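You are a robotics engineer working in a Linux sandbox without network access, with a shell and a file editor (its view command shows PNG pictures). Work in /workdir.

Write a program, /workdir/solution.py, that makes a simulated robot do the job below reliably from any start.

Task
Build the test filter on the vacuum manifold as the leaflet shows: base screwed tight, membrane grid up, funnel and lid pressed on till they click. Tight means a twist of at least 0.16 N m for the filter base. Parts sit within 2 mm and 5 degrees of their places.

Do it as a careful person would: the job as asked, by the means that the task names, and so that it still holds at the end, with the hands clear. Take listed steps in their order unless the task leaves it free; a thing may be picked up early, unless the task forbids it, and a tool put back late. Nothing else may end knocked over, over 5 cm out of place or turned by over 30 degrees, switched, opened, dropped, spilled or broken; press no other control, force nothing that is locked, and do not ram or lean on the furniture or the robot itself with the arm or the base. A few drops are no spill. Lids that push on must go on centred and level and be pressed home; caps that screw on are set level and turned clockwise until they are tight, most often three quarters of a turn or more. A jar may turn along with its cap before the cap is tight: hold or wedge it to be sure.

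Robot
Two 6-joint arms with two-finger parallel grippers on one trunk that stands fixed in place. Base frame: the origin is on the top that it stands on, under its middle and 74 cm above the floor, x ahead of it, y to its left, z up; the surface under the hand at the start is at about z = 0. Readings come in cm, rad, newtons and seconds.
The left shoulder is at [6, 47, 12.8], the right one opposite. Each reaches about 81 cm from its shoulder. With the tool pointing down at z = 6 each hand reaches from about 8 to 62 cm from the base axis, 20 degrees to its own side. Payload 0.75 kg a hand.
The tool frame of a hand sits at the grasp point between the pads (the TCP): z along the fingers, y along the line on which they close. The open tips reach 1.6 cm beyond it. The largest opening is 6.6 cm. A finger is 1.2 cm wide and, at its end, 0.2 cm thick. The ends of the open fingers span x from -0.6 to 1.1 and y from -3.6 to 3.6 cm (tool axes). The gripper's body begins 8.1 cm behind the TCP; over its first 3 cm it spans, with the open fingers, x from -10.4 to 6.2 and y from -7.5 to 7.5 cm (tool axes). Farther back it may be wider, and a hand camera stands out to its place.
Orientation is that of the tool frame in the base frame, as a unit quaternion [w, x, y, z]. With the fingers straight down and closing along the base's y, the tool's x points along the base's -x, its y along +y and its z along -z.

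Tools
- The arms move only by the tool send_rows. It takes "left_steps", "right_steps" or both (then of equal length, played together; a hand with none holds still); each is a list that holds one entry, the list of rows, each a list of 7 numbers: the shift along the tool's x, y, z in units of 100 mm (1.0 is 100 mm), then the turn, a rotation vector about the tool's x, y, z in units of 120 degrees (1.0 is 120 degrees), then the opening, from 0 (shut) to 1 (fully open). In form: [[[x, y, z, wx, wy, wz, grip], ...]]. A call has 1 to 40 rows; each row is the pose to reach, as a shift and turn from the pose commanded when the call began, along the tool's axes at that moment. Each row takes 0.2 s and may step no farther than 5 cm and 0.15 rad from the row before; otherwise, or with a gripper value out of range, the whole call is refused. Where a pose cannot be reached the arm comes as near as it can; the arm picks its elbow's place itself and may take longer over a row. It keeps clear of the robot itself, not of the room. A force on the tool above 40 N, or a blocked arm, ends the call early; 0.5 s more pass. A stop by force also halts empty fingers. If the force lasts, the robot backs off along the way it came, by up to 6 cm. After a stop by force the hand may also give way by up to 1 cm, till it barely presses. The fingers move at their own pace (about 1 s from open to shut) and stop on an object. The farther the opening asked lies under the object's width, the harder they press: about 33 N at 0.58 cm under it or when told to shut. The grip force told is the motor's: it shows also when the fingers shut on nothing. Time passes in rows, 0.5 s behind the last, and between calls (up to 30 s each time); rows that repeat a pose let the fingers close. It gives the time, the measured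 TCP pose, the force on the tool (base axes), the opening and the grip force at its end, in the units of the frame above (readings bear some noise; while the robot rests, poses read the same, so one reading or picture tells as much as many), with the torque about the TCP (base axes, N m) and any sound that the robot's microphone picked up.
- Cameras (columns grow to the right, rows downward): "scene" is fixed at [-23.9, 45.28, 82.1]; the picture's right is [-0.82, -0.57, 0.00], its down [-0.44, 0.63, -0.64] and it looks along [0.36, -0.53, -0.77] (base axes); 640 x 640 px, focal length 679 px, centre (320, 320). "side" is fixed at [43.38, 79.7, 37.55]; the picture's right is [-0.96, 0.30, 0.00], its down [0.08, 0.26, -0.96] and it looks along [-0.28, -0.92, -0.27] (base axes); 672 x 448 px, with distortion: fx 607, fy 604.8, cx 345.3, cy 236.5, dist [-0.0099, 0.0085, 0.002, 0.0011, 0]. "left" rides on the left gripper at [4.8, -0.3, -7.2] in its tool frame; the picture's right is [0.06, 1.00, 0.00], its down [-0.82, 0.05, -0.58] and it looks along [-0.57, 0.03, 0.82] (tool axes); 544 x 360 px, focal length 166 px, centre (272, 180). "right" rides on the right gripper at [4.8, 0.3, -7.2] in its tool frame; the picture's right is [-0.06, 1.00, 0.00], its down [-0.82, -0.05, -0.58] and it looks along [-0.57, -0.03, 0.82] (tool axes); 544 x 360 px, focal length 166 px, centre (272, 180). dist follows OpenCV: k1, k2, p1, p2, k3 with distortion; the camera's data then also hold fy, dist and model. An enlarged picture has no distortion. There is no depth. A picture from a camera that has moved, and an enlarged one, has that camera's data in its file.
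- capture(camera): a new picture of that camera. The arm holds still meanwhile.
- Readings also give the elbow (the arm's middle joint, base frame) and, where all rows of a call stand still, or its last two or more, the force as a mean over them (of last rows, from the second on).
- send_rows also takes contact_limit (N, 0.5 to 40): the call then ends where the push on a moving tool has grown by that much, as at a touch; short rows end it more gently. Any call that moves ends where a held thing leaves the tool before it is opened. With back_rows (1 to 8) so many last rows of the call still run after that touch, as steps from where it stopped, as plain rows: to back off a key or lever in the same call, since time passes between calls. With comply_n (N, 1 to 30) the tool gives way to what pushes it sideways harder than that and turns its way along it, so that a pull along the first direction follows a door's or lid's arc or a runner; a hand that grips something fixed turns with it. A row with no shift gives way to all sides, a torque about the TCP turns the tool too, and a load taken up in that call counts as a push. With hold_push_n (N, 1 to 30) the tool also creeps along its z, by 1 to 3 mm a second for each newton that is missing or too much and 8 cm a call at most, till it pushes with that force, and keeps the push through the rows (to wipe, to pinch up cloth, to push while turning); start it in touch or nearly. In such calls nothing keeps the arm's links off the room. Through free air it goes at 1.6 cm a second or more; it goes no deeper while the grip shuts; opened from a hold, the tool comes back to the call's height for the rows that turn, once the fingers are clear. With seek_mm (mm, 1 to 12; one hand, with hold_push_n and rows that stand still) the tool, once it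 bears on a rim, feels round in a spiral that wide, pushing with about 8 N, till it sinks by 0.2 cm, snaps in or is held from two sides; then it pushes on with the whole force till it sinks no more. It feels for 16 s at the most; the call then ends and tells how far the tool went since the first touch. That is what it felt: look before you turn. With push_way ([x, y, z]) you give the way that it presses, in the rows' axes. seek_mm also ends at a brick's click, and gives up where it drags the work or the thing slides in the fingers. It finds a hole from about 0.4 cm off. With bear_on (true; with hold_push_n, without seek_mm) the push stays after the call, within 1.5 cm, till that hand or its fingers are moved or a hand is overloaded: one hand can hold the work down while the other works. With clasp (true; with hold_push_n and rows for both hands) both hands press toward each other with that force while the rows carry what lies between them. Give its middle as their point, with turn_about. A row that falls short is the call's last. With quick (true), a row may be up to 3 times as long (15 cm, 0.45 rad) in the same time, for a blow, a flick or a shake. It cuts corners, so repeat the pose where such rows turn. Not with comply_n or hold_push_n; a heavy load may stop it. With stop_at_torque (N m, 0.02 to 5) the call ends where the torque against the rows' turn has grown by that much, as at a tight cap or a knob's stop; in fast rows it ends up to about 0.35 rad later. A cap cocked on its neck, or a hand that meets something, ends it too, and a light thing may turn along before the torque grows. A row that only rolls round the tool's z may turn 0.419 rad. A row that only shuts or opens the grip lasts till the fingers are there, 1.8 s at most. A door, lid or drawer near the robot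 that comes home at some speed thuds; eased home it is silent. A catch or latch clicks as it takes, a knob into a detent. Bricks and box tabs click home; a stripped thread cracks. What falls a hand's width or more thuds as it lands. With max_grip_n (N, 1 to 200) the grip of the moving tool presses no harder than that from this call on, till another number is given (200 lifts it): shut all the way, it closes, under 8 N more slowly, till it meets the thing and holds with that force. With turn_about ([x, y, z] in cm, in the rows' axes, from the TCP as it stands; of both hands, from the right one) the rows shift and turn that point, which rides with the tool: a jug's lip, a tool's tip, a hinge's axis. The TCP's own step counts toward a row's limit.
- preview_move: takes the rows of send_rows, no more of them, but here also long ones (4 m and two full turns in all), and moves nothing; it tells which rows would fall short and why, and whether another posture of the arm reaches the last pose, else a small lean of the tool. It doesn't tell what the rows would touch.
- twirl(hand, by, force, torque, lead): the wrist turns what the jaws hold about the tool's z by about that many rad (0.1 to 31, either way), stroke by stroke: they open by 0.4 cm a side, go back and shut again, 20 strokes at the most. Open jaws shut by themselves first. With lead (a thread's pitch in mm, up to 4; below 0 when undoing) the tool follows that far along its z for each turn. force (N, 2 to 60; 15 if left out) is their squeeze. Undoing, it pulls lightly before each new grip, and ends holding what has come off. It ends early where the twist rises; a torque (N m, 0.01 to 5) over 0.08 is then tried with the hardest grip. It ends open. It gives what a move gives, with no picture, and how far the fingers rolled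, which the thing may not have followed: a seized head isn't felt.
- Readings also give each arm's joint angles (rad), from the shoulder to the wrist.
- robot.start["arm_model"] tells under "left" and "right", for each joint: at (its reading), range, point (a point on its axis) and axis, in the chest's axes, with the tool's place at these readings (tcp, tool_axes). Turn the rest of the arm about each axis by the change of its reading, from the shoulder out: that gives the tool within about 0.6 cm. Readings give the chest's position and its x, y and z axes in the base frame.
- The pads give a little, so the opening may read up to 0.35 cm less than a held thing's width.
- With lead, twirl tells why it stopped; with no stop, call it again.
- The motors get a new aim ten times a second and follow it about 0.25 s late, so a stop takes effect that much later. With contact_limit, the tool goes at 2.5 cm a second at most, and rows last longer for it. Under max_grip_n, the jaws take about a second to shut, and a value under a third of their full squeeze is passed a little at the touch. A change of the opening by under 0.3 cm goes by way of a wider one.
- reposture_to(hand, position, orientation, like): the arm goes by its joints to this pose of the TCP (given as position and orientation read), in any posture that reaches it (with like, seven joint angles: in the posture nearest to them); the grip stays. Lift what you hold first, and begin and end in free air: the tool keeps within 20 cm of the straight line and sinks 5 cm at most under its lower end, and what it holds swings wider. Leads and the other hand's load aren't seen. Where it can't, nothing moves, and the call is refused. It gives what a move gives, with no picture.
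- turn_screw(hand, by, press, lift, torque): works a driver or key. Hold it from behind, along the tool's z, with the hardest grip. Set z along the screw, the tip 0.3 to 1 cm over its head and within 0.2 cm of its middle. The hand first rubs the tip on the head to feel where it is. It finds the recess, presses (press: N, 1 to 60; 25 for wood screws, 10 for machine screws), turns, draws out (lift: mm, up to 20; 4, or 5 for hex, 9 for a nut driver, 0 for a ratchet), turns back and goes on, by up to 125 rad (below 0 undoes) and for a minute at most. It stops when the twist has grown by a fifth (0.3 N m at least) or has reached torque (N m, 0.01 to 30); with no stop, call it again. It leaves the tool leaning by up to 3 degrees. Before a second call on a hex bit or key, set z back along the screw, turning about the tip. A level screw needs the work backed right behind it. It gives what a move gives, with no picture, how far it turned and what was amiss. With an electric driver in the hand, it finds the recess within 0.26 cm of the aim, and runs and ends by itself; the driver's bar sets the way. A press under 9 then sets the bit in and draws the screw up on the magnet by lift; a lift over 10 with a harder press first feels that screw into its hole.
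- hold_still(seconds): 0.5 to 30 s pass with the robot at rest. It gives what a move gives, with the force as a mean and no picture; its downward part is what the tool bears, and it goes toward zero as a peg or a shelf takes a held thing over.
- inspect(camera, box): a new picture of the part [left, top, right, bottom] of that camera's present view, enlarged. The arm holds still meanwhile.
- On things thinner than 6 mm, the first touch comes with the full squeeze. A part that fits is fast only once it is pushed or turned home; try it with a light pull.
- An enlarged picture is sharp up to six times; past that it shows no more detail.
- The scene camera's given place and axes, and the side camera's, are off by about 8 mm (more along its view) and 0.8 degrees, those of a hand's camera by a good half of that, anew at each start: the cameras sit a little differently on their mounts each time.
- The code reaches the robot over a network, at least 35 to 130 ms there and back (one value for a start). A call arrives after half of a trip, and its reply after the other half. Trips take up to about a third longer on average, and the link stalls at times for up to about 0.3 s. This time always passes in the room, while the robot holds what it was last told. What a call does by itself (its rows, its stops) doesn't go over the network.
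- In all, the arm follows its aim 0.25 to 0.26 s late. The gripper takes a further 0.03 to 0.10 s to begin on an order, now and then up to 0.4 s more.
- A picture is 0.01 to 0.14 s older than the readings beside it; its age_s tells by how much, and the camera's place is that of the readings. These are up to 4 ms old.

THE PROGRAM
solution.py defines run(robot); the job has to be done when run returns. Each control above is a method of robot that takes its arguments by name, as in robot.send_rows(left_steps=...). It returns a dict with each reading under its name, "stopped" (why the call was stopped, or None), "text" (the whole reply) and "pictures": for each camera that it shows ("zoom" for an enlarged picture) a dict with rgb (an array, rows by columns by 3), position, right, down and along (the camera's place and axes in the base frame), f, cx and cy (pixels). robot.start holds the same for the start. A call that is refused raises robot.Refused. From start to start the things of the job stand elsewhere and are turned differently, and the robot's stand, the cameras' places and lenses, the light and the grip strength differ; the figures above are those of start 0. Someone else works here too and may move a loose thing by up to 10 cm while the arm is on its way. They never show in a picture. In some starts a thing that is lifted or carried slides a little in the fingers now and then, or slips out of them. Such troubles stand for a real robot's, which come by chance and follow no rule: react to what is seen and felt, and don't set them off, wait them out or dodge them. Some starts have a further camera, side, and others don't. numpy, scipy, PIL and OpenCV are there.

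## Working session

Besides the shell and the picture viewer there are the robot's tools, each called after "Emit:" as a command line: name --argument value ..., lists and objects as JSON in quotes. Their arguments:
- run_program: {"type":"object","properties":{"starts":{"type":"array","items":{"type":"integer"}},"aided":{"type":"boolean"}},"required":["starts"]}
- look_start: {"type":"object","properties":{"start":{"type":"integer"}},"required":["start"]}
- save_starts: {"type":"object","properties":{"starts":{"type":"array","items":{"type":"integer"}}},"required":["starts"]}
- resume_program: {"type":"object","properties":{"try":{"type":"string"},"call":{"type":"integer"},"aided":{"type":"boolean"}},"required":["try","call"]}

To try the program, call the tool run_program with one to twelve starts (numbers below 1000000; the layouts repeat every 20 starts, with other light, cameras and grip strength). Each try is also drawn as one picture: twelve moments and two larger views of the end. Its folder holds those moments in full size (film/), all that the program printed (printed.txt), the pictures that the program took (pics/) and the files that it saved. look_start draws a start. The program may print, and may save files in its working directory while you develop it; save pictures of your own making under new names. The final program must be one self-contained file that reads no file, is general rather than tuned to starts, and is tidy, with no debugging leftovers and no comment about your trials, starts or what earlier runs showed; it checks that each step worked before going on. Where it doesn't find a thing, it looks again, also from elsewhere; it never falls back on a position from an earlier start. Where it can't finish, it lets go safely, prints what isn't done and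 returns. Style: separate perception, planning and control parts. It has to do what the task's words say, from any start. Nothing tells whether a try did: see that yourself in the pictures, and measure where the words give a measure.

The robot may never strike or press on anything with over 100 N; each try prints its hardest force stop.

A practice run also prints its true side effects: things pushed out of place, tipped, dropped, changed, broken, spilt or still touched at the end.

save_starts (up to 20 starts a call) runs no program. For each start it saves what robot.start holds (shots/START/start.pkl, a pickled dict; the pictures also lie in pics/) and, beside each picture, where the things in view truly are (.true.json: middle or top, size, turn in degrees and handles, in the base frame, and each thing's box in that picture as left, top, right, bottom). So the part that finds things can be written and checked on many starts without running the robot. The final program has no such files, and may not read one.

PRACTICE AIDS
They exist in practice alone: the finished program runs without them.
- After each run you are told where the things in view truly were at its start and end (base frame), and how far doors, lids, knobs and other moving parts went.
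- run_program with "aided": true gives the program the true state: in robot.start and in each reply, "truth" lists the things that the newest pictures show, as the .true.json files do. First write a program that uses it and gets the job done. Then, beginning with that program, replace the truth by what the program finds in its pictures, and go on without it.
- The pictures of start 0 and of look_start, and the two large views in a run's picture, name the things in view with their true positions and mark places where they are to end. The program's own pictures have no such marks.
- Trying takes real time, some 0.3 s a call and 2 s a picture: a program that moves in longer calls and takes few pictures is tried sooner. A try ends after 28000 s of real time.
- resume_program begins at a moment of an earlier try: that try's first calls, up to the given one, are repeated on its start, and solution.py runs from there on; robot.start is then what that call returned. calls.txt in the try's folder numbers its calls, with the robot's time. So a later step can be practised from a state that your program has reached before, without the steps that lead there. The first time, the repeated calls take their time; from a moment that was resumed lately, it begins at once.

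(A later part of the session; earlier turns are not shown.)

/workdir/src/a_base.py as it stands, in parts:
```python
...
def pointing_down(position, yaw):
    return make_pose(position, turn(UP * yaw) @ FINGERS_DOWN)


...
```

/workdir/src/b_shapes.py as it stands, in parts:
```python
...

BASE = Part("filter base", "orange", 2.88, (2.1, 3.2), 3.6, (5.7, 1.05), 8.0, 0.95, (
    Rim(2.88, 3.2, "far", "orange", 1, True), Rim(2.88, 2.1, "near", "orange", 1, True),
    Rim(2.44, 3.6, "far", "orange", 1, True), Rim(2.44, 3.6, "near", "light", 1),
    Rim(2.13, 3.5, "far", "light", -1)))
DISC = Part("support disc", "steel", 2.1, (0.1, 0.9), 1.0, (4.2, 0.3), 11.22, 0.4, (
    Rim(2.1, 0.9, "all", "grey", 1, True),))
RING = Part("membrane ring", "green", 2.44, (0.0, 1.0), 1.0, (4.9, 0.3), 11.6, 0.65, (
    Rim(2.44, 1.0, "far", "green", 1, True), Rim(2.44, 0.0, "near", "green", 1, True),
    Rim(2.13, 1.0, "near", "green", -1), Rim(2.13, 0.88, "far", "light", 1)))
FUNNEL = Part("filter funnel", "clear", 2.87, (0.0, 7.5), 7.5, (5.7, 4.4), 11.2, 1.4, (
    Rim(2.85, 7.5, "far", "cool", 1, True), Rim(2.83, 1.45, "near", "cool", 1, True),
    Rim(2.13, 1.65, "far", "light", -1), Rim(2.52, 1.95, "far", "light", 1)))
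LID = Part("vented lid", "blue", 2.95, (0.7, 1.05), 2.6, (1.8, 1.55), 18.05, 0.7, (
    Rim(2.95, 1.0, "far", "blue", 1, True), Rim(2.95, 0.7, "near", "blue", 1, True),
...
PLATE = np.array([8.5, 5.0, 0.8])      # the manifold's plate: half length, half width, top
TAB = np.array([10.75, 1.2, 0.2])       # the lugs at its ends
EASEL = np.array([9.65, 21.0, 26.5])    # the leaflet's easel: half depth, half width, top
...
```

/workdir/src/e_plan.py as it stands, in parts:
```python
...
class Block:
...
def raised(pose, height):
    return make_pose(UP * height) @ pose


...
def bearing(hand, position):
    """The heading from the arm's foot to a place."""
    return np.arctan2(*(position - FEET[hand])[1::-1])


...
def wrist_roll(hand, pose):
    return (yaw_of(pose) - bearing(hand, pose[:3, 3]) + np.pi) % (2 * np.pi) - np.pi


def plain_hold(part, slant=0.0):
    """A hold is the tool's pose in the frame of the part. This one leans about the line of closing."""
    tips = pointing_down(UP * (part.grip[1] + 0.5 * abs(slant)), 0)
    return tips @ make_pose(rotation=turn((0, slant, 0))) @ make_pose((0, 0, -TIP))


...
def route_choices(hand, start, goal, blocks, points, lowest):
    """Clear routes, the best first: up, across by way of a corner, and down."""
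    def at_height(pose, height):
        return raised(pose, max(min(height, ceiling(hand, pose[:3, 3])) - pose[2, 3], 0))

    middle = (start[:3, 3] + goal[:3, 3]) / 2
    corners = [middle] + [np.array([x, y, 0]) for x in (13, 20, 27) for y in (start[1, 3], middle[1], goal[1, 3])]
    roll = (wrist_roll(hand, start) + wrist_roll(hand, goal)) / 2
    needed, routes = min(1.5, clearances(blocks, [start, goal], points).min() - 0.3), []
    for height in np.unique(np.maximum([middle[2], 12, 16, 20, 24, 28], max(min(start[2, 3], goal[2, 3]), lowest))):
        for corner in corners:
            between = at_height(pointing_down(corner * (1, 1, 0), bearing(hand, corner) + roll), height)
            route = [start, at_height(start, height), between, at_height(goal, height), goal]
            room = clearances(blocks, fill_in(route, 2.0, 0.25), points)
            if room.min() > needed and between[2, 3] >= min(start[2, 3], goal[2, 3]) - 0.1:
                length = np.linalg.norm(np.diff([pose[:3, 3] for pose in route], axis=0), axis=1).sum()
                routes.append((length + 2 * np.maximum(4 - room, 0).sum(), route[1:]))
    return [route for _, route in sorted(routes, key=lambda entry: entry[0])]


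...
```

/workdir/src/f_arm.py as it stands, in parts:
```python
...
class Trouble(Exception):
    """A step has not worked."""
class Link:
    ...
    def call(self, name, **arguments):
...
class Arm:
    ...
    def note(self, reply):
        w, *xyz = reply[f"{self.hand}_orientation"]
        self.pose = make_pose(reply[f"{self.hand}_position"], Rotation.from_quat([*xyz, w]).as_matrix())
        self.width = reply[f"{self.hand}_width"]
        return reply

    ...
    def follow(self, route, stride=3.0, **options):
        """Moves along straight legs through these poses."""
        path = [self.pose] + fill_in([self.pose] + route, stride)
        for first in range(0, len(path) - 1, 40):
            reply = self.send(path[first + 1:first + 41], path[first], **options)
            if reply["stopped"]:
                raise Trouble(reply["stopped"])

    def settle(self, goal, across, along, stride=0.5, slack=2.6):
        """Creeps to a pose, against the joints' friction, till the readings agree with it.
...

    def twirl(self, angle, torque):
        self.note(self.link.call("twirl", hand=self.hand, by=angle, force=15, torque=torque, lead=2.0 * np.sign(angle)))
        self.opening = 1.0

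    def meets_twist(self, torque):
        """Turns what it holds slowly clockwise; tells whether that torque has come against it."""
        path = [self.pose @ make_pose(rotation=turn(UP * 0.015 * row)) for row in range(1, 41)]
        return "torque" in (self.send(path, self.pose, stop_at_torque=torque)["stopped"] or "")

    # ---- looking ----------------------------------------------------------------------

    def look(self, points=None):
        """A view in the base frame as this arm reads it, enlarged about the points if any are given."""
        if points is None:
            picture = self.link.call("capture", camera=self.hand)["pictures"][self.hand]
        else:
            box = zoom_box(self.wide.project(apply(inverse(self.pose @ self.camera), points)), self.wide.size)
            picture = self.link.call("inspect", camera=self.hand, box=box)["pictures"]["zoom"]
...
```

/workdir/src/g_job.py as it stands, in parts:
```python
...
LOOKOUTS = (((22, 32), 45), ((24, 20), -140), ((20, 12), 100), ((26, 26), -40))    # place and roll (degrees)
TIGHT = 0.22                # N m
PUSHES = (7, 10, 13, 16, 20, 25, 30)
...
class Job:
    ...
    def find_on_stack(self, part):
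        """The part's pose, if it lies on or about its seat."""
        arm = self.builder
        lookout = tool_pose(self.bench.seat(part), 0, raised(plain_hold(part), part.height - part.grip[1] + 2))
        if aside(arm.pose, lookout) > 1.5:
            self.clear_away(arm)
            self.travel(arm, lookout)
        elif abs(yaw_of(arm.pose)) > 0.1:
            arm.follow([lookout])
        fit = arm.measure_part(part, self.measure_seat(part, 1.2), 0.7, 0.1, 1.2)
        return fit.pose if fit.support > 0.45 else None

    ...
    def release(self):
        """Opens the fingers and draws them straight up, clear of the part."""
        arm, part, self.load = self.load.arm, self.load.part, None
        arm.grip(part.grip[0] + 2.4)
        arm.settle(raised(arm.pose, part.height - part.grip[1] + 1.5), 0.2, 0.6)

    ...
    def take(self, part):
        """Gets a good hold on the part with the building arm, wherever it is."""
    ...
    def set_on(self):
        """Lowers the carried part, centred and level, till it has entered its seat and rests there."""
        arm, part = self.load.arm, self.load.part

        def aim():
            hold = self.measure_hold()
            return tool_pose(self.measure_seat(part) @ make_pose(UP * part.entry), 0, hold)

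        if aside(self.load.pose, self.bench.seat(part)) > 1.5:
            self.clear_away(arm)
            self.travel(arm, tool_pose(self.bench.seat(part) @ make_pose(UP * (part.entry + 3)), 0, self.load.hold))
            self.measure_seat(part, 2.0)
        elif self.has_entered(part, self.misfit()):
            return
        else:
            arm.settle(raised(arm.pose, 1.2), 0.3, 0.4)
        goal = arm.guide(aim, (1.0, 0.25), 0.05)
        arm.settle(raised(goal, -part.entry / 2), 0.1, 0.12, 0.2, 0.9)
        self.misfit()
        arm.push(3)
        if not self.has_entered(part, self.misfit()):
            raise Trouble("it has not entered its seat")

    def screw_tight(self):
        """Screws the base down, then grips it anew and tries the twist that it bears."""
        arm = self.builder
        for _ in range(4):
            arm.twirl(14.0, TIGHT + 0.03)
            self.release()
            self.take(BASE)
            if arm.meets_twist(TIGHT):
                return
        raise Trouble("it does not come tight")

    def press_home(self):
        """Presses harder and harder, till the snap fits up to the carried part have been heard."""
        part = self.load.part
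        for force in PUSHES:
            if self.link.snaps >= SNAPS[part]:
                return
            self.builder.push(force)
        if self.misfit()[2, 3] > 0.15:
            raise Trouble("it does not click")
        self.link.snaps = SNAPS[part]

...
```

View /workdir/start0/pics/000_side.png

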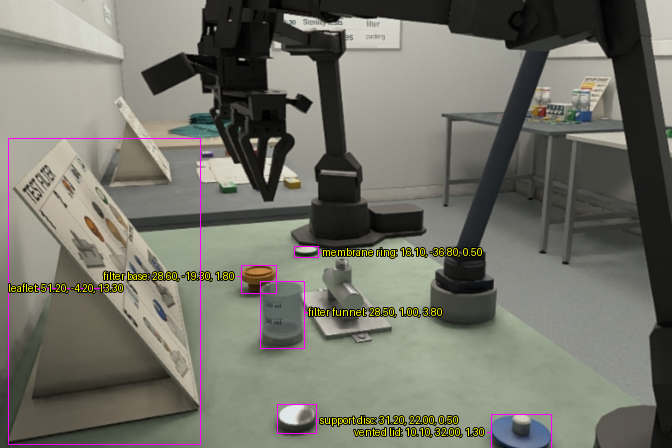

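```bash
cd /workdir
python3 - <<'E'
import re
p='src/b_shapes.py'; s=open(p).read()
s=s.replace('(5.7, 1.05), 8.0, 0.95','(5.7, 1.05), 7.5, 1.45').replace('(4.2, 0.3), 11.22, 0.4','(4.2, 0.3), 10.72, 0.4').replace('(4.9, 0.3), 11.6, 0.65','(4.9, 0.3), 11.1, 0.65').replace('(5.7, 4.4), 11.2, 1.4','(5.7, 4.4), 10.7, 1.4').replace('(1.8, 1.55), 18.05, 0.7','(1.8, 1.55), 17.55, 0.7')
open(p,'w').write(s)
p='src/e_plan.py'; s=open(p).read()
s=s.replace('''def plain_hold(''','''def halfway(hand, start, goal, place):
    """The tool over a place, with its wrist rolled half of the way: the short way round may be barred."""
    return pointing_down(place, bearing(hand, place) + (wrist_roll(hand, start) + wrist_roll(hand, goal)) / 2)


def plain_hold(''')
s=s.replace('''    roll = (wrist_roll(hand, start) + wrist_roll(hand, goal)) / 2
    needed''','''    needed''')
s=s.replace("at_height(pointing_down(corner * (1, 1, 0), bearing(hand, corner) + roll), height)","at_height(halfway(hand, start, goal, corner * (1, 1, 0)), height)")
open(p,'w').write(s)
p='src/f_arm.py'; s=open(p).read()
a=s.index('    def twirl('); b=s.index('    # ---- looking')
s=s[:a]+'''    def twirl(self, angle, torque):
        """Turns what is between the fingers, which end open; tells whether it has met that torque."""
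        reply = self.link.call("twirl", hand=self.hand, by=angle, force=15, torque=torque, lead=np.sign(angle) * PITCH)
        self.opening = 1.0
        return "torque" in (self.note(reply)["stopped"] or "")

'''+s[b:]
open(p,'w').write(s)
p='src/b_shapes.py'; s=open(p).read()
s=s.replace("TAB = np","PITCH = 2.0                            # of the thread of its nipple, in mm\nTAB = np")
open(p,'w').write(s)
p='src/g_job.py'; s=open(p).read()
s=s.replace("TIGHT = 0.22 ","TIGHT = 0.25 ")
s=s.replace("            arm.follow([lookout])","            arm.follow([halfway(arm.hand, arm.pose, lookout, lookout[:3, 3]), lookout])")
a=s.index('    def screw_tight('); b=s.index('    def press_home')
s=s[:a]+'''    def screw_tight(self):
        """Screws the base down, with a new grip for each few strokes, till it bears the torque."""
        for _ in range(10):
            if self.builder.twirl(14.0, TIGHT):
                return
            self.release()
            self.take(BASE)
        raise Trouble("it does not come tight")

'''+s[b:]
s=s.replace("arm.settle(raised(goal, -part.entry / 2), 0.1, 0.12, 0.2, 0.9)","arm.settle(raised(goal, -min(part.entry / 2, 0.5)), 0.1, 0.12, 0.2, 0.9)")
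open(p,'w').write(s)
E
./mk.sh hooks.py; cat src/c_view.py src/d_fit.py
```

```text
# ======================================================================================
# Perception: pictures and colours
# ======================================================================================


def log_colours(rgb):
    """Per pixel: log(red / green), log(blue / green) and log(green)."""
    logs = np.log(cv2.GaussianBlur(rgb.astype(np.float32), (0, 0), 0.7) + 4.0)
    return np.dstack([logs[..., 0] - logs[..., 1], logs[..., 2] - logs[..., 1], logs[..., 1]])


def bench_colour(rgb):
    """The pale green of the bench in a picture; other colours are judged against it."""
    colours = log_colours(rgb).reshape(-1, 3)
    red, blue, light = colours.T
    usable = (abs(red - blue) < 0.3) & (light > 3.9) & (red + blue > -0.45)
    greenest = np.percentile((red + blue)[usable], 4)
    return np.median(colours[usable & (red + blue < greenest + 0.06)], axis=0)


def camera_pose(picture):
    axes = np.column_stack([picture["right"], picture["down"], picture["along"]])
    return make_pose(picture["position"], Rotation.from_matrix(axes).as_matrix())


def zoom_box(pixels, size):
    """The smallest box of the picture's own shape that holds these pixels."""
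    low, high = np.clip([pixels.min(0), pixels.max(0)], 0, size)
    half = size * max(*((high - low) / size), 1 / 6) / 2
    middle = np.clip((low + high) / 2, half, size - half)
    return [int(round(edge)) for edge in (*(middle - half), *(middle + half))]


class View:
    """A picture, the pose of its camera, and the colour maps drawn from it."""

    def __init__(self, picture, bench, camera=None):
        self.rgb = picture["rgb"]
        self.camera = camera_pose(picture) if camera is None else camera
        self.focal = picture["f"]
        self.centre = np.array([picture["cx"], picture["cy"]]) - 0.5
        self.size = np.array(self.rgb.shape[1::-1])
        red, blue, light = np.moveaxis(log_colours(self.rgb) - bench.astype(np.float32), 2, 0)
        grey, warm = red + blue, red - blue
        bench_pixels = (abs(grey) < 0.05) & (abs(warm) < 0.1) & (light > -0.8)
        if bench_pixels.mean() > 0.05:
            light = light - np.median(light[bench_pixels])
        lit = ramp(light, -1.05, -0.8)
        # Edge channels, scaled so that a clean edge is a step of about 1.
        self.channels = {
            "light": np.exp(light) / 0.3, "dark": np.clip(-light, 0.2, 1.4) / 0.8,
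            "grey": np.clip(grey, -0.1, 0.3) / 0.2, "cool": np.clip(-warm, -0.025, 0.14) / 0.07,
            "green": np.clip(-red, -0.1, 0.45) / 0.3, "orange": np.clip(warm, 0, 1.3),
            "blue": np.clip(-warm, 0, 0.9) / 0.7}
        # Classes, from 0 to 1.
        self.classes = {
            "bench": ramp(abs(grey), 0.1, 0.05) * ramp(abs(warm), 0.2, 0.12) * ramp(light, -1.4, -1.1),
            "orange": ramp(warm, 0.5, 0.9), "blue": ramp(red, -0.05, -0.15) * ramp(blue, 0.2, 0.35),
            "green": ramp(grey, -0.12, -0.3), "lit": lit,
            "steel": ramp(grey, 0.1, 0.16) * ramp(abs(warm), 0.13, 0.08) * lit,
            "clear": ramp(grey, 0.04, 0.08) * ramp(grey, 0.24, 0.18) * ramp(warm, 0.02, -0.02)
            * ramp(warm, -0.2, -0.14) * lit,
            "paper": ramp(grey, 0.1, 0.15) * ramp(warm, 0.05, 0.1) * ramp(warm, 0.35, 0.25) * lit}

    def project(self, points):
        local = apply(inverse(self.camera), points)
        return self.centre + self.focal * local[..., :2] / np.maximum(local[..., 2:], 1e-3)

    def lift(self, pixel, height):
        """The point at that height which a pixel shows."""
        ray = self.camera[:3, :3] @ np.r_[(pixel - self.centre) / self.focal, 1.0]
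        return self.camera[:3, 3] + ray * (height - self.camera[2, 3]) / ray[2]

    def shows(self, pixels, margin=0):
        return np.all((pixels >= margin) & (pixels <= self.size - 1 - margin), axis=-1)

    @staticmethod
    def sample(image, pixels, outside=0.0):
        flat = np.clip(pixels, -1e4, 1e4).reshape(-1, 2).astype(np.float32)
        padded = np.pad(flat, ((0, -len(flat) % 1024), (0, 0))).reshape(-1, 1024, 2)
        values = cv2.remap(image.astype(np.float32), padded, None, cv2.INTER_LINEAR, borderValue=outside)
        return values.ravel()[:len(flat)].reshape(pixels.shape[:-1])

    def share(self, name, points, outside=0.0):
        """How far each of these points of the room shows the named class."""
        return self.sample(self.classes[name], self.project(points), outside)


# ======================================================================================
# Perception: searching the bench
# ======================================================================================


def grid(low, high, step):
    xs, ys = (np.arange(a, b + 1e-6, step) for a, b in zip(low, high))
    return np.stack([*np.meshgrid(xs, ys, indexing="ij"), np.zeros((len(xs), len(ys)))], axis=-1)


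def peaks(scores, spots, floor, count=4):
    """The best local maxima of a score map, as (score, spot)."""
    found = (scores == maximum_filter(scores, 9)) & (scores > floor)
    return [(scores[found][i], spots[found][i]) for i in np.argsort(-scores[found])[:count]]


def silhouette(part, spots, eye, grow):
    """Points along the outline that the part has from the eye at each spot, grown outward."""
    toward = eye - spots
    heading = np.arctan2(toward[..., 1], toward[..., 0])[..., None]
    reach = np.linalg.norm(toward[..., :2], axis=-1, keepdims=True)
    near = np.arccos(np.minimum(part.radius / np.maximum(reach, 1e-3), 1.0))
    around = np.linspace(-np.pi, np.pi, 20, endpoint=False) + 0 * heading
    heights = np.where(abs(around) < near, *part.band)
    if part is FUNNEL:
        flank = np.tile(np.linspace(*part.band, 6)[1:-1], 2) + 0 * heading
        around = np.concatenate([around, near * np.repeat([-1, 1], 4)], axis=-1)
        heights = np.concatenate([heights, flank], axis=-1)
    radius = part.radius + grow
    offsets = [radius * np.cos(heading + around), radius * np.sin(heading + around), heights]
    return spots[..., None, :] + np.stack(offsets, axis=-1)


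def search_part(view, part, spots):
    """Candidates for the part's foot among the spots: its colour within, the bench around."""
    eye = view.camera[:3, 3]
    inset = {RING: 0.2, FUNNEL: 0.5}.get(part, 0.35)
    edge = view.share(part.colour, silhouette(part, spots, eye, -inset))
    around = view.share("bench", silhouette(part, spots, eye, 0.55))
    core = silhouette(part, spots, eye, -1.1)
    filling = 1 - view.share("bench", core) if part is RING else view.share(part.colour, core)
    scores = (edge * around).mean(-1) * (0.3 + 0.7 * edge.mean(-1)) * filling.mean(-1)
    return peaks(scores, spots, 0.04)


def rectangle(half_length, half_width, height, count):
    along, across = np.linspace(-1, 1, 2 * count), np.linspace(-1, 1, count)
    points = [(half_length * a, half_width * s, height) for a in along for s in (-1, 1)]
    return np.array(points + [(half_length * s, half_width * a, height) for a in across for s in (-1, 1)])


def search_shape(score, low, high, yaws, step):
    """The best (score, pose) of an upright shape over a region: a coarse pass, then a fine one."""
    for _ in range(2):
        spots = grid(low, high, step)
        scores = np.array([score(lambda points: spots[..., None, :] + points @ turn(UP * yaw).T)
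                           for yaw in yaws])
        k, i, j = np.unravel_index(scores.argmax(), scores.shape)
        best = scores.max(), upright(spots[i, j], yaws[k])
        low, high = spots[i, j, :2] - 1.5 * step, spots[i, j, :2] + 1.5 * step
        yaws, step = yaws[k] + np.linspace(-1, 1, 9) * (yaws[1] - yaws[0]), step / 4
    return best


def search_manifold(view):
    inner = rectangle(PLATE[0] - 0.7, PLATE[1] - 0.7, PLATE[2], 6)
    outer = rectangle(PLATE[0] + 0.9, PLATE[1] + 0.9, PLATE[2] / 2, 6)

    def score(placed):
        steel = view.share("steel", placed(inner))
        return (steel * view.share("bench", placed(outer))).mean(-1) * steel.mean(-1)
    return search_shape(score, (6, -20), (32, 20), np.radians(np.arange(0, 180, 6)), 0.8)[1]


def search_easel(view):
    """The easel's pose; its x axis points from the foot of the leaflet toward its back."""
    def face(rises, sides):
        return np.array([(EASEL[0] * (1.9 * r - 1), EASEL[1] * s, EASEL[2] * r) for r in rises for s in sides])
    inner = face((0.04, 0.2, 0.5, 0.9), np.linspace(-0.95, 0.95, 9))
    before = np.array([(-EASEL[0] - 1.2, EASEL[1] * s, 0) for s in np.linspace(-1, 1, 9)])
    outer = np.vstack([before, face((0.02, 0.08), (-1.06, 1.06))])

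    def score(placed):
        return view.share("paper", placed(inner), 0.5).mean(-1) * view.share("bench", placed(outer), 0.4).mean(-1)
    yaws = np.radians(np.arange(-30, 31, 5))
    return max(search_shape(score, (25, -40), (65, 40), yaws, 1.5),
               search_shape(score, (-45, -40), (-5, 40), yaws + np.pi, 1.5), key=lambda found: found[0])[1]


# ======================================================================================
# Perception: fitting known shapes to a picture
# ======================================================================================


@dataclass
class Contour:
    """Points of an edge, in an order that has the inside on the left as the camera sees it."""
    points: np.ndarray
    tangents: np.ndarray
    channel: str
    inside: int
    outline: bool = True


@dataclass
class Fit:
    pose: np.ndarray
    support: float     # the share of the edge points in sight that the picture bears out
    count: int         # how many these are


def line(start, end, channel, count):
    start, end = np.array(start, float), np.array(end, float)
    direction = (end - start) / np.linalg.norm(end - start)
    return Contour(np.linspace(start, end, count), np.tile(direction, (count, 1)), channel, 1)


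def rim_contours(rims, eye):
    """The stretches of these rims that the eye sees, and the flanks of a tall part."""
    heading, contours = np.arctan2(eye[1], eye[0]), []

    def grazing(rim):
        return np.arccos(min(rim.radius / max(np.hypot(eye[0], eye[1]), 1e-3), 1.0))

    def points_of(rim, angles):
        return np.column_stack([rim.radius * np.cos(heading + angles), rim.radius * np.sin(heading + angles),
                                np.full(len(angles), rim.height)])

    for rim in rims:
        around = np.linspace(-np.pi, np.pi, int(24 + 24 * rim.radius), endpoint=False)
        seen = (rim.side == "all") | ((abs(around) < grazing(rim)) == (rim.side == "near"))
        points = points_of(rim, around)
        for other in rims:
            if rim.outline and other.outline and other is not rim:
                crossing = eye + (points - eye) * (other.height - eye[2]) / (rim.height - eye[2])
                seen &= np.hypot(crossing[:, 0], crossing[:, 1]) > other.radius
        if seen.any():
            tangents = np.cross(UP, points) / rim.radius
            contours.append(Contour(points[seen], tangents[seen], rim.channel, rim.inside, rim.outline))
    if rims[0].height - rims[-1].height > 4 and grazing(rims[0]) > 0.3:
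        for side in (1, -1):
            ends = [points_of(rim, np.array([side * grazing(rim)]))[0] for rim in rims[1::-1]]
            contours.append(line(*ends[::side], rims[0].channel, 20))
    return contours


def plate_contours():
    (length, width, top), contours = PLATE, []
    for side in (1, -1):
        mirror = np.array([side, side, 1])
        for start, end, count in (((length - 0.4, width), (0.4 - length, width), 50),
                                  ((length, 0.4 - width), (length, -TAB[1] - 0.5), 14),
                                  ((length, TAB[1] + 0.5), (length, width - 0.4), 14)):
            contours.append(line(mirror * (*start, top), mirror * (*end, top), "grey", count))
    return contours


def project_contour(view, contour, pose):
    """A contour's points, their pixels, and its directions along and inward in the picture."""
    points = apply(pose, contour.points)
    pixels = view.project(points)
    along = view.project(points + 0.01 * contour.tangents @ pose[:3, :3].T) - pixels
    along /= np.maximum(np.linalg.norm(along, axis=1, keepdims=True), 1e-9)
    return points, pixels, along, along[:, ::-1] * (1, -1)


def find_edges(view, contour, pose, reach, hidden):
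    """Looks across a contour for its edge. Gives points, normals, edge pixels, strengths, in sight."""
    points, pixels, along, normals = project_contour(view, contour, pose)
    steps = np.arange(-np.ceil(reach) - 4, np.ceil(reach) + 5)
    across = pixels[:, None] + steps[:, None] * normals[:, None]
    lanes = across + np.array([-2, 0, 2])[:, None, None, None] * along[:, None]
    profile = view.sample(view.channels[contour.channel], lanes).mean(0)
    slope = 4.5 * contour.inside * gaussian_filter1d(profile, 1.2, axis=1, order=1)
    free = view.shows(across, 4) & (view.sample(hidden, across) < 0.5)
    crest = (slope >= np.roll(slope, 1, 1)) & (slope > np.roll(slope, -1, 1)) & (abs(steps) <= reach + 0.5)
    merit = np.minimum(slope, 0.9 + 0.1 * slope) * crest * free * np.exp(-0.5 * (steps / reach) ** 2)
    best, each = np.clip(merit.argmax(1), 1, len(steps) - 2), np.arange(len(points))
    before, at, after = (slope[each, best + k] for k in (-1, 0, 1))
    found = steps[best] + np.clip(0.5 * (before - after) / np.minimum(before - 2 * at + after, -1e-6), -1, 1)
    strength = ramp(at, 0.15, 0.5) * (merit.max(1) > 0)
    return points, normals, pixels + found[:, None] * normals, strength, free[:, len(steps) // 2]


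def slide_shape(view, contours, pose, search, slack, hidden):
    """Shifts a pose sideways, by up to search (px), to where its outline fits best."""
    steps = np.arange(-search, search + 1, slack / 2)
    shifts = np.stack(np.meshgrid(steps, steps), axis=-1).reshape(-1, 1, 2)
    score, middles = 0.0, []
    for contour in contours:
        points, pixels, _, normals = (x[::2] for x in project_contour(view, contour, pose))
        within, without = pixels + shifts + slack * normals, pixels + shifts - slack * normals
        channel = view.channels[contour.channel]
        step = contour.inside * (view.sample(channel, within) - view.sample(channel, without))
        blind = np.maximum(view.sample(hidden, within, 1.0), view.sample(hidden, without, 1.0))
        score = score + np.where(blind > 0.5, 0.3, np.clip(step, -0.3, 0.8)).sum(1)
        middles.append(points)
    middle = np.vstack(middles).mean(0)
    moved = view.lift(view.project(middle) + shifts[np.argmax(score), 0], middle[2])
    return make_pose(moved - middle) @ pose


def fit_shape(view, shape, guess, shift, tilt, search=0.0, hidden=None):
    """Fits a shape's pose to the picture.

    shape(eye) gives the contours seen from an eye in the shape's frame. The pose may leave the
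    guess by about shift and tilt. With search, the outline is first sought that far around.
    """
    hidden = np.zeros(view.rgb.shape[:2], np.float32) if hidden is None else hidden
    pose = guess.copy()
    outline = [c for c in shape(apply(inverse(pose), view.camera[:3, 3])) if c.outline]
    depth = apply(inverse(view.camera) @ pose, np.vstack([c.points for c in outline]))[:, 2].mean()
    per_cm = view.focal / max(depth, 3.0)
    if search:
        pose = slide_shape(view, outline, pose, search * per_cm, max(0.3 * per_cm, 2.0), hidden)
    prior = np.diag(1 / np.r_[shift * np.ones(3), tilt * np.ones(3)] ** 2)
    for pixels in np.geomspace(max(0.6 * per_cm, 4.0), 2.5, 7):
        contours = [c for c in shape(apply(inverse(pose), view.camera[:3, 3])) if c.outline or pixels < 7]
        found = [find_edges(view, c, pose, pixels, hidden) for c in contours]
        points, normals, edges, strength, in_sight = (np.concatenate(x) for x in zip(*found))
        local = apply(inverse(pose), points)
        for scale in pixels * np.array([1.0, 0.6, 0.35, 0.25]):
            points = apply(pose, local)
            here = view.project(points)
            errors = ((edges - here) * normals).sum(1)
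            slopes = np.column_stack([((view.project(points + 1e-3 * axis) - here) * normals).sum(1) * 1e3
                                      for axis in np.eye(3)])
            jacobian = np.hstack([slopes, np.cross(points - pose[:3, 3], slopes)])
            trust = strength / (1 + (errors / scale) ** 2) ** 2 / (3 * scale) ** 2
            step = np.linalg.solve(jacobian.T @ (jacobian * trust[:, None]) + prior,
                                   jacobian.T @ (trust * errors) - prior @ offset(guess, pose))
            pose = make_pose(pose[:3, 3] + step[:3], turn(step[3:]) @ pose[:3, :3])
    good = in_sight & (strength > 0.2) & (abs(errors) < 1.5)
    return Fit(pose, good.sum() / max(in_sight.sum(), 1), int(good.sum()))


def finger_contours(opening):
    """The outline of the fingertips, in the tool frame."""
    contours = []
    for side in (1, -1):
        corners = (FINGERTIP + (0, opening / 2, 0)) * (1, side, 1)
        for first, count in ((0, 16), (2, 12), (3, 20)):
            start, end = corners[first:first + 2][::side]
            contours.append(line(0.92 * start + 0.08 * end, 0.08 * start + 0.92 * end, "dark", count))
    return contours


def finger_bodies(opening):
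    return [(FINGER + (0, opening / 2, 0)) * (1, side, 1) for side in (1, -1)]


def round_body(circles):
    around = np.linspace(0, 2 * np.pi, 24, endpoint=False)
    return np.array([(r * np.cos(a), r * np.sin(a), z) for r, z in circles for a in around])


def part_body(part, margin=0.0):
    circles = [(part.radius, z) for z in part.band] + [(rim.radius, rim.height) for rim in part.rims]
    return round_body([(r + margin, z) for r, z in circles + [(0.6 * part.radius, 0.0)]])


def manifold_bodies(top):
    """The pipe with its hose barb, and what stands on it up to that height."""
    pipe = [(x, 1.7 * np.cos(a), 4 + 1.7 * np.sin(a)) for x in (-7, 7) for a in np.arange(8) * np.pi / 4]
    stack = round_body([(1.5, 5), (1.5, 7.8)] + ([(3.0, 10), (3.0, top)] if top > 10 else [(1.0, top)]))
    return [np.array(pipe + [(-10, 0, 4), (10, 0, 4)]), stack]


def cover(view, bodies, margin=5):
    """The pixels that these convex bodies hide."""
    mask = np.zeros(view.rgb.shape[:2], np.uint8)
    for body in bodies:
        cv2.fillConvexPoly(mask, cv2.convexHull(np.clip(view.project(body), -2e4, 2e4).astype(np.int32)), 1)
    return cv2.dilate(mask, np.ones((2 * margin + 1,) * 2, np.uint8)).astype(np.float32)
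```

Emit:
run_program --starts '[0,3,7,14,2,10,4,5,6,8,9,11]' --aided true

```text
start 0: the program ran to its end; ended at 921 s after 813 calls; force stops 0; side effects: none; picture: runs/018_start0/film.png
truly, at the start (base frame, cm): support disc middle [31.2, 22.0, 0.5], turned 89.0 degrees; membrane ring middle [16.1, -36.8, 0.5], turned -167.0 degrees; filter base middle [28.6, -19.3, 1.8], turned 140.0 degrees; filter funnel middle [28.5, 1.0, 3.8], turned 145.0 degrees; vented lid middle [10.1, 32.0, 1.3], turned 159.0 degrees; leaflet middle [51.2, -4.2, 13.3], turned -89.0 degrees
truly, at the end (base frame, cm): support disc middle [30.8, -12.4, 0.5], turned -1.0 degrees; membrane ring middle [16.1, -36.8, 0.5], turned -167.0 degrees; filter base middle [18.0, -5.0, 9.3], turned 106.0 degrees; filter funnel middle [28.5, 1.0, 3.8], turned 145.0 degrees; vented lid middle [10.1, 32.0, 1.3], turned 159.0 degrees
filter base: it is not seen clearly
support disc: it has not entered its seat
support disc: it has not entered its seat
support disc: it has not entered its seat
support disc: it has not entered its seat
support disc: it has not entered its seat
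support disc: it has not entered its seat
support disc: it has not entered its seat
support disc: it is not in the fingers as it was
support disc: it has not entered its seat
support disc: it has not entered its seat
support disc: it has not entered its seat
support disc: it has not entered its seat
Stopped: the support disc could not be fitted.
Not done: support disc, membrane ring, filter funnel, vented lid.

start 3: the program ran to its end; ended at 925 s after 839 calls; force stops 0; side effects: none; picture: runs/018_start3/film.png
truly, at the start (base frame, cm): support disc middle [30.8, 11.8, 0.5], turned 0.0 degrees; membrane ring middle [12.6, -25.7, 0.5], turned 63.0 degrees; filter base middle [29.6, -10.3, 1.8], turned -116.0 degrees; filter funnel middle [9.5, 32.3, 3.8], turned 40.0 degrees; vented lid middle [0.6, 20.4, 1.3], turned -17.0 degrees; leaflet middle [48.9, -1.4, 13.3], turned -89.0 degrees
truly, at the end (base frame, cm): support disc middle [20.3, 4.5, 11.6], turned 51.0 degrees; membrane ring middle [12.6, -25.7, 0.5], turned 63.0 degrees; filter base middle [18.0, 5.0, 9.3], turned -45.0 degrees; filter funnel middle [9.5, 32.3, 3.8], turned 40.0 degrees; vented lid middle [0.6, 20.4, 1.3], turned -17.0 degrees
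filter base: it is not seen clearly
support disc: it has not entered its seat
support disc: it has not entered its seat
support disc: it has not entered its seat
support disc: it has not entered its seat
support disc: it has not entered its seat
support disc: it has not entered its seat
support disc: it has not entered its seat
support disc: stopped in row 1 (left hand): the held thing left the tool; the commanded pose is now the measured one
support disc: it is not to be had where it was seen
support disc: it is not to be had where it was seen
support disc: it is not to be had where it was seen
support disc: it has been moved
Stopped: the support disc could not be fitted.
Not done: support disc, membrane ring, filter funnel, vented lid.

start 7: the program ran to its end; ended at 879 s after 531 calls; force stops 0; side effects: none; picture: runs/018_start7/film.png
truly, at the start (base frame, cm): support disc middle [15.5, -33.2, 0.5], turned 70.0 degrees; membrane ring middle [30.1, 22.3, 0.5], turned 76.0 degrees; filter base middle [20.6, 4.8, 1.8], turned 36.0 degrees; filter funnel middle [28.2, -21.6, 3.8], turned -65.0 degrees; vented lid middle [30.2, -8.8, 1.3], turned 12.0 degrees
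truly, at the end (base frame, cm): support disc middle [15.5, -33.2, 0.5], turned 70.0 degrees; membrane ring middle [30.1, 22.3, 0.5], turned 76.0 degrees; filter base middle [12.0, 5.0, 9.7], turned 164.0 degrees; filter funnel middle [28.2, -21.6, 3.8], turned -65.0 degrees; vented lid middle [30.2, -8.8, 1.3], turned 12.0 degrees
filter base: it is not to be had where it was seen
filter base: it was not found
filter base: it was not found
filter base: it was not found
filter base: it was not found
filter base: it is not to be had where it was seen
filter base: it was not found
filter base: it is not to be had where it was seen
filter base: it was not found
filter base: it was not found
filter base: it is not to be had where it was seen
filter base: it was not found
Stopped: the filter base could not be fitted.
Not done: filter base, support disc, membrane ring, filter funnel, vented lid.

start 14: the program ran to its end; ended at 769 s after 713 calls; force stops 0; side effects: none; picture: runs/018_start14/film.png
truly, at the start (base frame, cm): support disc middle [10.3, 6.3, 0.5], turned 103.0 degrees; membrane ring middle [18.9, -41.1, 0.5], turned -3.0 degrees; filter base middle [25.1, -23.9, 1.8], turned -106.0 degrees; filter funnel middle [11.9, 24.0, 3.8], turned -71.0 degrees; vented lid middle [22.7, 10.4, 1.3], turned -148.0 degrees; leaflet middle [46.3, -11.5, 13.3], turned -87.0 degrees
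truly, at the end (base frame, cm): support disc middle [18.0, -5.0, 11.2], turned -29.0 degrees; membrane ring middle [17.9, -5.0, 11.6], turned -21.0 degrees; filter base middle [18.0, -5.0, 9.3], turned -150.0 degrees; filter funnel middle [18.0, -5.0, 14.5], turned -179.0 degrees; vented lid middle [22.7, 10.4, 1.3], turned -148.0 degrees; leaflet middle [46.3, -11.5, 13.3], turned -87.0 degrees
support disc: it has not entered its seat
filter funnel: it has been moved
filter funnel: it is not in the fingers as it was
filter funnel: it is not in the fingers as it was
filter funnel: it is not in the fingers as it was
filter funnel: it is not in the fingers as it was
filter funnel: it does not sit right
filter funnel: it does not sit right
filter funnel: it does not sit right
filter funnel: it does not sit right
filter funnel: it does not sit right
filter funnel: it does not sit right
filter funnel: it does not sit right
Stopped: the filter funnel could not be fitted.
Not done: filter funnel, vented lid.

start 2: the program ran to its end; ended at 905 s after 536 calls; force stops 0; side effects: none; picture: runs/018_start2/film.png
truly, at the start (base frame, cm): support disc middle [20.0, 6.1, 0.5], turned 104.0 degrees; membrane ring middle [8.5, 22.5, 0.5], turned 56.0 degrees; filter base middle [17.5, 21.3, 1.8], turned 28.0 degrees; filter funnel middle [7.7, -12.4, 3.8], turned -51.0 degrees; vented lid middle [22.4, -9.0, 1.3], turned 22.0 degrees
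truly, at the end (base frame, cm): support disc middle [20.0, 6.1, 0.5], turned 104.0 degrees; membrane ring middle [8.5, 22.5, 0.5], turned 56.0 degrees; filter base middle [12.0, 5.0, 9.8], turned -138.0 degrees; filter funnel middle [7.7, -12.4, 3.8], turned -51.0 degrees; vented lid middle [22.4, -9.0, 1.3], turned 22.0 degrees
filter base: it was not found
filter base: it was not found
filter base: it is not to be had where it was seen
filter base: it was not found
filter base: it is not to be had where it was seen
filter base: it was not found
filter base: it was not found
filter base: it was not found
filter base: it was not found
filter base: it is not to be had where it was seen
filter base: it was not found
filter base: it was not found
Stopped: the filter base could not be fitted.
Not done: filter base, support disc, membrane ring, filter funnel, vented lid.

start 10: the program ran to its end; ended at 954 s after 556 calls; force stops 0; side effects: none; picture: runs/018_start10/film.png
truly, at the start (base frame, cm): support disc middle [33.7, 19.5, 0.5], turned -33.0 degrees; membrane ring middle [9.7, -0.1, 0.5], turned 153.0 degrees; filter base middle [3.1, -20.1, 1.8], turned 33.0 degrees; filter funnel middle [20.9, 19.4, 3.8], turned -125.0 degrees; vented lid middle [10.7, 18.4, 1.3], turned 45.0 degrees; leaflet middle [38.5, -11.5, 13.3], turned -104.0 degrees
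truly, at the end (base frame, cm): support disc middle [7.8, -19.4, 0.5], turned -98.0 degrees; membrane ring middle [9.7, -0.1, 0.5], turned 153.0 degrees; filter base middle [18.0, -5.0, 9.3], turned -59.0 degrees; filter funnel middle [20.9, 19.4, 3.8], turned -125.0 degrees; vented lid middle [10.7, 18.4, 1.3], turned 45.0 degrees; leaflet middle [38.5, -11.5, 13.3], turned -104.0 degrees
support disc: it is not seen clearly
support disc: stopped in row 3 (right hand): the force on the tool changed by as much as was asked; the commanded pose now lies on the row's line, as far along as the tool got
support disc: it is not in the fingers as it was
support disc: it is not in the fingers as it was
support disc: it is not in the fingers as it was
support disc: it is not in the fingers as it was
support disc: it is not in the fingers as it was
support disc: it is not in the fingers as it was
support disc: it is not in the fingers as it was
support disc: it is not in the fingers as it was
support disc: it is not in the fingers as it was
support disc: it is not in the fingers as it was
Stopped: the support disc could not be fitted.
Not done: support disc, membrane ring, filter funnel, vented lid.

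start 4: the program ran to its end; ended at 81 s after 90 calls; force stops 0; side effects: test base is still touched; picture: runs/018_start4/film.png
truly, at the start (base frame, cm): support disc middle [24.1, 39.6, 0.5], turned -73.0 degrees; membrane ring middle [5.7, -9.3, 0.5], turned 128.0 degrees; filter base middle [20.1, -17.1, 1.8], turned -146.0 degrees; filter funnel middle [9.1, 12.6, 3.8], turned 50.0 degrees; vented lid middle [16.2, 28.8, 1.3], turned 50.0 degrees; leaflet middle [41.8, -1.8, 13.3], turned -88.0 degrees
truly, at the end (base frame, cm): support disc middle [24.1, 39.6, 0.5], turned -73.0 degrees; membrane ring middle [5.7, -9.3, 0.5], turned 128.0 degrees; filter base middle [7.8, 4.2, 4.9], turned 28.0 degrees; filter funnel middle [9.1, 12.6, 3.8], turned 50.0 degrees; vented lid middle [16.2, 28.8, 1.3], turned 50.0 degrees; leaflet middle [41.8, -1.8, 13.3], turned -88.0 degrees
filter base: it is not in the fingers as it was
filter base: it is not in the fingers as it was
filter base: it is not in the fingers as it was
filter base: it is not in the fingers as it was
filter base: it is not in the fingers as it was
filter base: it is not in the fingers as it was
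filter base: it is not in the fingers as it was
filter base: it is not in the fingers as it was
filter base: it is not in the fingers as it was
filter base: it is not in the fingers as it was
filter base: it is not in the fingers as it was
filter base: it is not in the fingers as it was
Stopped: the filter base could not be fitted.
Stopped: it is not in the fingers as it was.
Not done: filter base, support disc, membrane ring, filter funnel, vented lid.

start 5: the program ran to its end; ended at 677 s after 683 calls; force stops 0; side effects: none; picture: runs/018_start5/film.png
truly, at the start (base frame, cm): support disc middle [1.5, 8.7, 0.5], turned -96.0 degrees; membrane ring middle [25.8, -7.9, 0.5], turned -130.0 degrees; filter base middle [15.4, -15.4, 1.8], turned 73.0 degrees; filter funnel middle [3.7, -11.6, 3.8], turned -136.0 degrees; vented lid middle [24.7, 19.8, 1.3], turned 10.0 degrees; leaflet middle [47.2, -4.0, 13.3], turned -96.0 degrees
truly, at the end (base frame, cm): support disc middle [30.7, 10.4, 0.5], turned -87.0 degrees; membrane ring middle [25.8, -7.9, 0.5], turned -130.0 degrees; filter base middle [18.0, 5.0, 9.3], turned 132.0 degrees; filter funnel middle [3.7, -11.6, 3.8], turned -136.0 degrees; vented lid middle [24.7, 19.8, 1.3], turned 10.0 degrees
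support disc: it has not entered its seat
support disc: it has not entered its seat
support disc: it has not entered its seat
support disc: it has not entered its seat
support disc: it has not entered its seat
support disc: it has not entered its seat
support disc: it has not entered its seat
support disc: it has not entered its seat
support disc: it has not entered its seat
support disc: it has not entered its seat
support disc: it has not entered its seat
support disc: it has not entered its seat
Stopped: the support disc could not be fitted.
Not done: support disc, membrane ring, filter funnel, vented lid.

start 6: the program ran to its end; ended at 954 s after 836 calls; force stops 0; side effects: none; picture: runs/018_start6/film.png
truly, at the start (base frame, cm): support disc middle [7.4, 10.0, 0.5], turned -177.0 degrees; membrane ring middle [11.3, -23.1, 0.5], turned -93.0 degrees; filter base middle [10.8, -7.4, 1.8], turned 85.0 degrees; filter funnel middle [15.4, 16.0, 3.8], turned -48.0 degrees; vented lid middle [35.7, 10.1, 1.3], turned 85.0 degrees; leaflet middle [43.6, -18.9, 13.3], turned -91.0 degrees
truly, at the end (base frame, cm): support disc middle [25.7, -23.7, 0.5], turned 176.0 degrees; membrane ring middle [11.3, -23.1, 0.5], turned -93.0 degrees; filter base middle [18.0, -5.0, 9.3], turned 95.0 degrees; filter funnel middle [21.8, 10.4, 3.8], turned -39.0 degrees; vented lid middle [35.7, 10.1, 1.3], turned 85.0 degrees; leaflet middle [43.6, -18.9, 13.3], turned -91.0 degrees
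support disc: stopped in row 3 (right hand): the force on the tool changed by as much as was asked; the commanded pose now lies on the row's line, as far along as the tool got
support disc: it has not entered its seat
support disc: it has not entered its seat
support disc: it has not entered its seat
support disc: it has not entered its seat
support disc: it has not entered its seat
support disc: it has not entered its seat
support disc: it has not entered its seat
support disc: it has not entered its seat
support disc: it has not entered its seat
support disc: it has not entered its seat
support disc: it has not entered its seat
Stopped: the support disc could not be fitted.
Not done: support disc, membrane ring, filter funnel, vented lid.

start 8: the program ran to its end; ended at 369 s after 254 calls; force stops 0; side effects: none; picture: runs/018_start8/film.png
truly, at the start (base frame, cm): support disc middle [7.1, -10.0, 0.5], turned 51.0 degrees; membrane ring middle [18.5, -21.1, 0.5], turned 75.0 degrees; filter base middle [29.5, -31.5, 1.8], turned -149.0 degrees; filter funnel middle [21.9, 22.3, 3.8], turned 18.0 degrees; vented lid middle [9.5, 14.9, 1.3], turned -28.0 degrees; leaflet middle [39.1, 2.0, 13.3], turned -88.0 degrees
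truly, at the end (base frame, cm): support disc middle [7.5, -20.9, 0.5], turned 45.0 degrees; membrane ring middle [18.5, -21.1, 0.5], turned 75.0 degrees; filter base middle [18.0, -5.0, 9.3], turned -160.0 degrees; filter funnel middle [21.9, 22.3, 3.8], turned 18.0 degrees; vented lid middle [9.5, 14.9, 1.3], turned -28.0 degrees
support disc: it is not seen clearly
support disc: it is not in the fingers as it was
support disc: it is not in the fingers as it was
support disc: it is not in the fingers as it was
support disc: it is not in the fingers as it was
support disc: it is not in the fingers as it was
support disc: it is not in the fingers as it was
support disc: it is not in the fingers as it was
support disc: it is not in the fingers as it was
support disc: it is not in the fingers as it was
support disc: it is not in the fingers as it was
support disc: it is not in the fingers as it was
Stopped: the support disc could not be fitted.
Not done: support disc, membrane ring, filter funnel, vented lid.

start 9: the program ran to its end; ended at 562 s after 347 calls; force stops 0; side effects: none; picture: runs/018_start9/film.png
truly, at the start (base frame, cm): support disc middle [9.4, -5.5, 0.5], turned -36.0 degrees; membrane ring middle [10.2, -17.2, 0.5], turned 62.0 degrees; filter base middle [2.4, -29.6, 1.8], turned -68.0 degrees; filter funnel middle [16.0, 29.9, 3.8], turned 58.0 degrees; vented lid middle [9.9, 5.3, 1.3], turned -101.0 degrees; leaflet middle [42.8, -15.9, 13.3], turned -90.0 degrees
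truly, at the end (base frame, cm): support disc middle [26.1, -23.0, 0.5], turned 17.0 degrees; membrane ring middle [10.2, -17.2, 0.5], turned 62.0 degrees; filter base middle [18.0, -5.0, 9.3], turned -156.0 degrees; filter funnel middle [16.0, 29.9, 3.8], turned 58.0 degrees; vented lid middle [9.9, 5.3, 1.3], turned -101.0 degrees; leaflet middle [42.8, -15.9, 13.3], turned -90.0 degrees
support disc: it is not in the fingers as it was
support disc: it is not in the fingers as it was
support disc: it is not in the fingers as it was
support disc: it is not in the fingers as it was
support disc: it is not in the fingers as it was
support disc: it is not in the fingers as it was
support disc: it is not in the fingers as it was
support disc: it is not in the fingers as it was
support disc: it is not in the fingers as it was
support disc: it is not in the fingers as it was
support disc: it is not in the fingers as it was
support disc: it is not in the fingers as it was
Stopped: the support disc could not be fitted.
Not done: support disc, membrane ring, filter funnel, vented lid.

start 11: the program ran to its end; ended at 626 s after 599 calls; force stops 0; side effects: none; picture: runs/018_start11/film.png
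truly, at the start (base frame, cm): support disc middle [2.9, 24.9, 0.5], turned -144.0 degrees; membrane ring middle [15.5, -18.4, 0.5], turned -47.0 degrees; filter base middle [33.1, -4.1, 1.8], turned 162.0 degrees; filter funnel middle [3.4, 12.0, 3.8], turned 160.0 degrees; vented lid middle [17.8, 36.9, 1.3], turned 104.0 degrees; leaflet middle [50.1, 8.3, 13.3], turned -88.0 degrees
truly, at the end (base frame, cm): support disc middle [18.0, 5.0, 11.2], turned -44.0 degrees; membrane ring middle [18.0, 4.9, 11.6], turned 8.0 degrees; filter base middle [18.0, 5.0, 9.3], turned -142.0 degrees; filter funnel middle [18.0, 5.0, 14.5], turned -131.0 degrees; vented lid middle [18.0, 5.0, 18.8], turned 158.0 degrees
filter base: it has been moved
filter funnel: it does not sit right
The filter is built.
```

```bash
cd /workdir; for s in 0 5 6; do echo == $s; W=150 ./lg runs/018_start$s 'misfit' | grep -v twirl | awk '/===== support/{f=1} f' | head -16; done
```

```text
== 0
[201] ===== support disc T[31.2, 22.0] z0.0 tilt0 yaw89.0
[232] put_down
[330] misfit [0.06 0.13 0.66] [-0.3  1.2] T[18.0, -5.0] z11.1 tilt1 yaw-57.0
[333] misfit [-0.03  0.23  0.75] [-0.1  1.5] T[18.0, -5.1] z11.1 tilt1 yaw-56.0
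[333] !!! set_on it has not entered its seat
[334] ===== support disc T[18.0, -5.1] z11.1 tilt1 yaw-56.0
[336] misfit [-0.03  0.22  0.74] [-0.1  1.7] T[18.0, -5.1] z11.1 tilt1 yaw-56.0
[362] misfit [-0.02 -0.06  0.72] [-0.5  0.4] T[18.2, -5.1] z11.1 tilt2 yaw-57.0
[365] misfit [-0.01 -0.07  0.68] [0.  0.5] T[18.2, -5.1] z11.1 tilt2 yaw-57.0
[365] !!! set_on it has not entered its seat
[366] ===== support disc T[18.2, -5.1] z11.1 tilt2 yaw-57.0
[368] misfit [-0.02 -0.07  0.68] [-0.   0.8] T[18.2, -5.1] z11.1 tilt2 yaw-57.0
[396] misfit [ 0.07 -0.1   0.63] [-0.6  0.7] T[18.2, -5.0] z11.0 tilt2 yaw-57.0
[399] misfit [ 0.08 -0.11  0.63] [-0.6  0.8] T[18.2, -5.0] z11.0 tilt2 yaw-57.0
[399] !!! set_on it has not entered its seat
[400] ===== support disc T[18.2, -5.0] z11.0 tilt2 yaw-57.0
== 5
[235] ===== support disc T[1.5, 8.7] z0.0 tilt0 yaw-96.0
[292] misfit [-0.08 -0.03  0.37] [ 0.3 -0. ] T[18.0, 4.9] z10.9 tilt1 yaw-28.0
[295] misfit [-0.18  0.03  0.38] [-0.1 -0.4] T[18.0, 4.9] z10.9 tilt1 yaw-28.0
[295] !!! set_on it has not entered its seat
[296] ===== support disc T[18.0, 4.9] z10.9 tilt1 yaw-28.0
[298] misfit [-0.18  0.03  0.38] [-0.1 -0.6] T[18.0, 4.9] z10.9 tilt1 yaw-28.0
[327] misfit [-0.03  0.06  0.38] [ 0.4 -0.2] T[17.9, 5.0] z10.9 tilt1 yaw-28.0
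[330] misfit [-0.2   0.01  0.38] [ 0.2 -0.4] T[18.0, 4.8] z11.0 tilt1 yaw-28.0
[330] !!! set_on it has not entered its seat
[331] ===== support disc T[18.0, 4.8] z11.0 tilt0 yaw-28.0
[333] misfit [-0.23  0.02  0.39] [-0.3 -0.6] T[18.0, 4.8] z11.0 tilt0 yaw-28.0
[377] misfit [0.15 0.05 0.31] [ 0.1 -0.4] T[18.0, 5.2] z10.9 tilt1 yaw-28.0
[380] misfit [0.13 0.04 0.3 ] [ 0.1 -0.6] T[18.0, 5.2] z10.8 tilt2 yaw-28.0
[380] !!! set_on it has not entered its seat
[381] ===== support disc T[18.0, 5.2] z10.8 tilt2 yaw-28.0
[383] misfit [0.11 0.04 0.3 ] [-0.2 -0.7] T[18.0, 5.2] z10.8 tilt2 yaw-28.0
== 6
[260] ===== support disc T[7.4, 10.0] z0.0 tilt0 yaw-177.0
[267] CALL   STOP stopped in row 3 (right hand): the force on the tool changed by as much as was asked; the commanded pose now lies on the row's line,
[267] !!! grasp stopped in row 3 (right hand): the force on the tool changed by as much as was asked; the commanded pose now lies on the row's line, a
[275] ===== support disc T[7.4, 10.0] z0.0 tilt0 yaw-177.0
[358] misfit [ 0.2  -0.09  0.52] [-0.9  1.1] T[18.2, -4.9] z10.7 tilt5 yaw126.0
[361] misfit [ 0.1  -0.09  0.42] [-0.6  1.8] T[18.2, -4.9] z10.7 tilt4 yaw126.0
[361] !!! set_on it has not entered its seat
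[362] ===== support disc T[18.1, -4.9] z10.7 tilt4 yaw126.0
[362] put_down
[445] misfit [0.   0.   0.64] [-1.1  1. ] T[18.2, -5.0] z11.0 tilt2 yaw127.0
[448] misfit [-0.07 -0.01  0.65] [-0.7  1. ] T[18.2, -5.1] z11.0 tilt2 yaw127.0
[448] !!! set_on it has not entered its seat
[449] ===== support disc T[18.2, -5.1] z11.0 tilt2 yaw127.0
[451] misfit [-0.07 -0.    0.64] [-0.6  1.3] T[18.2, -5.1] z11.0 tilt2 yaw127.0
[479] misfit [-0.    0.07  0.58] [-0.7 -0.4] T[18.1, -5.0] z10.8 tilt4 yaw127.0
[482] misfit [0.03 0.1  0.6 ] [-0.3 -0.6] T[18.1, -5.0] z10.8 tilt4 yaw127.0
```

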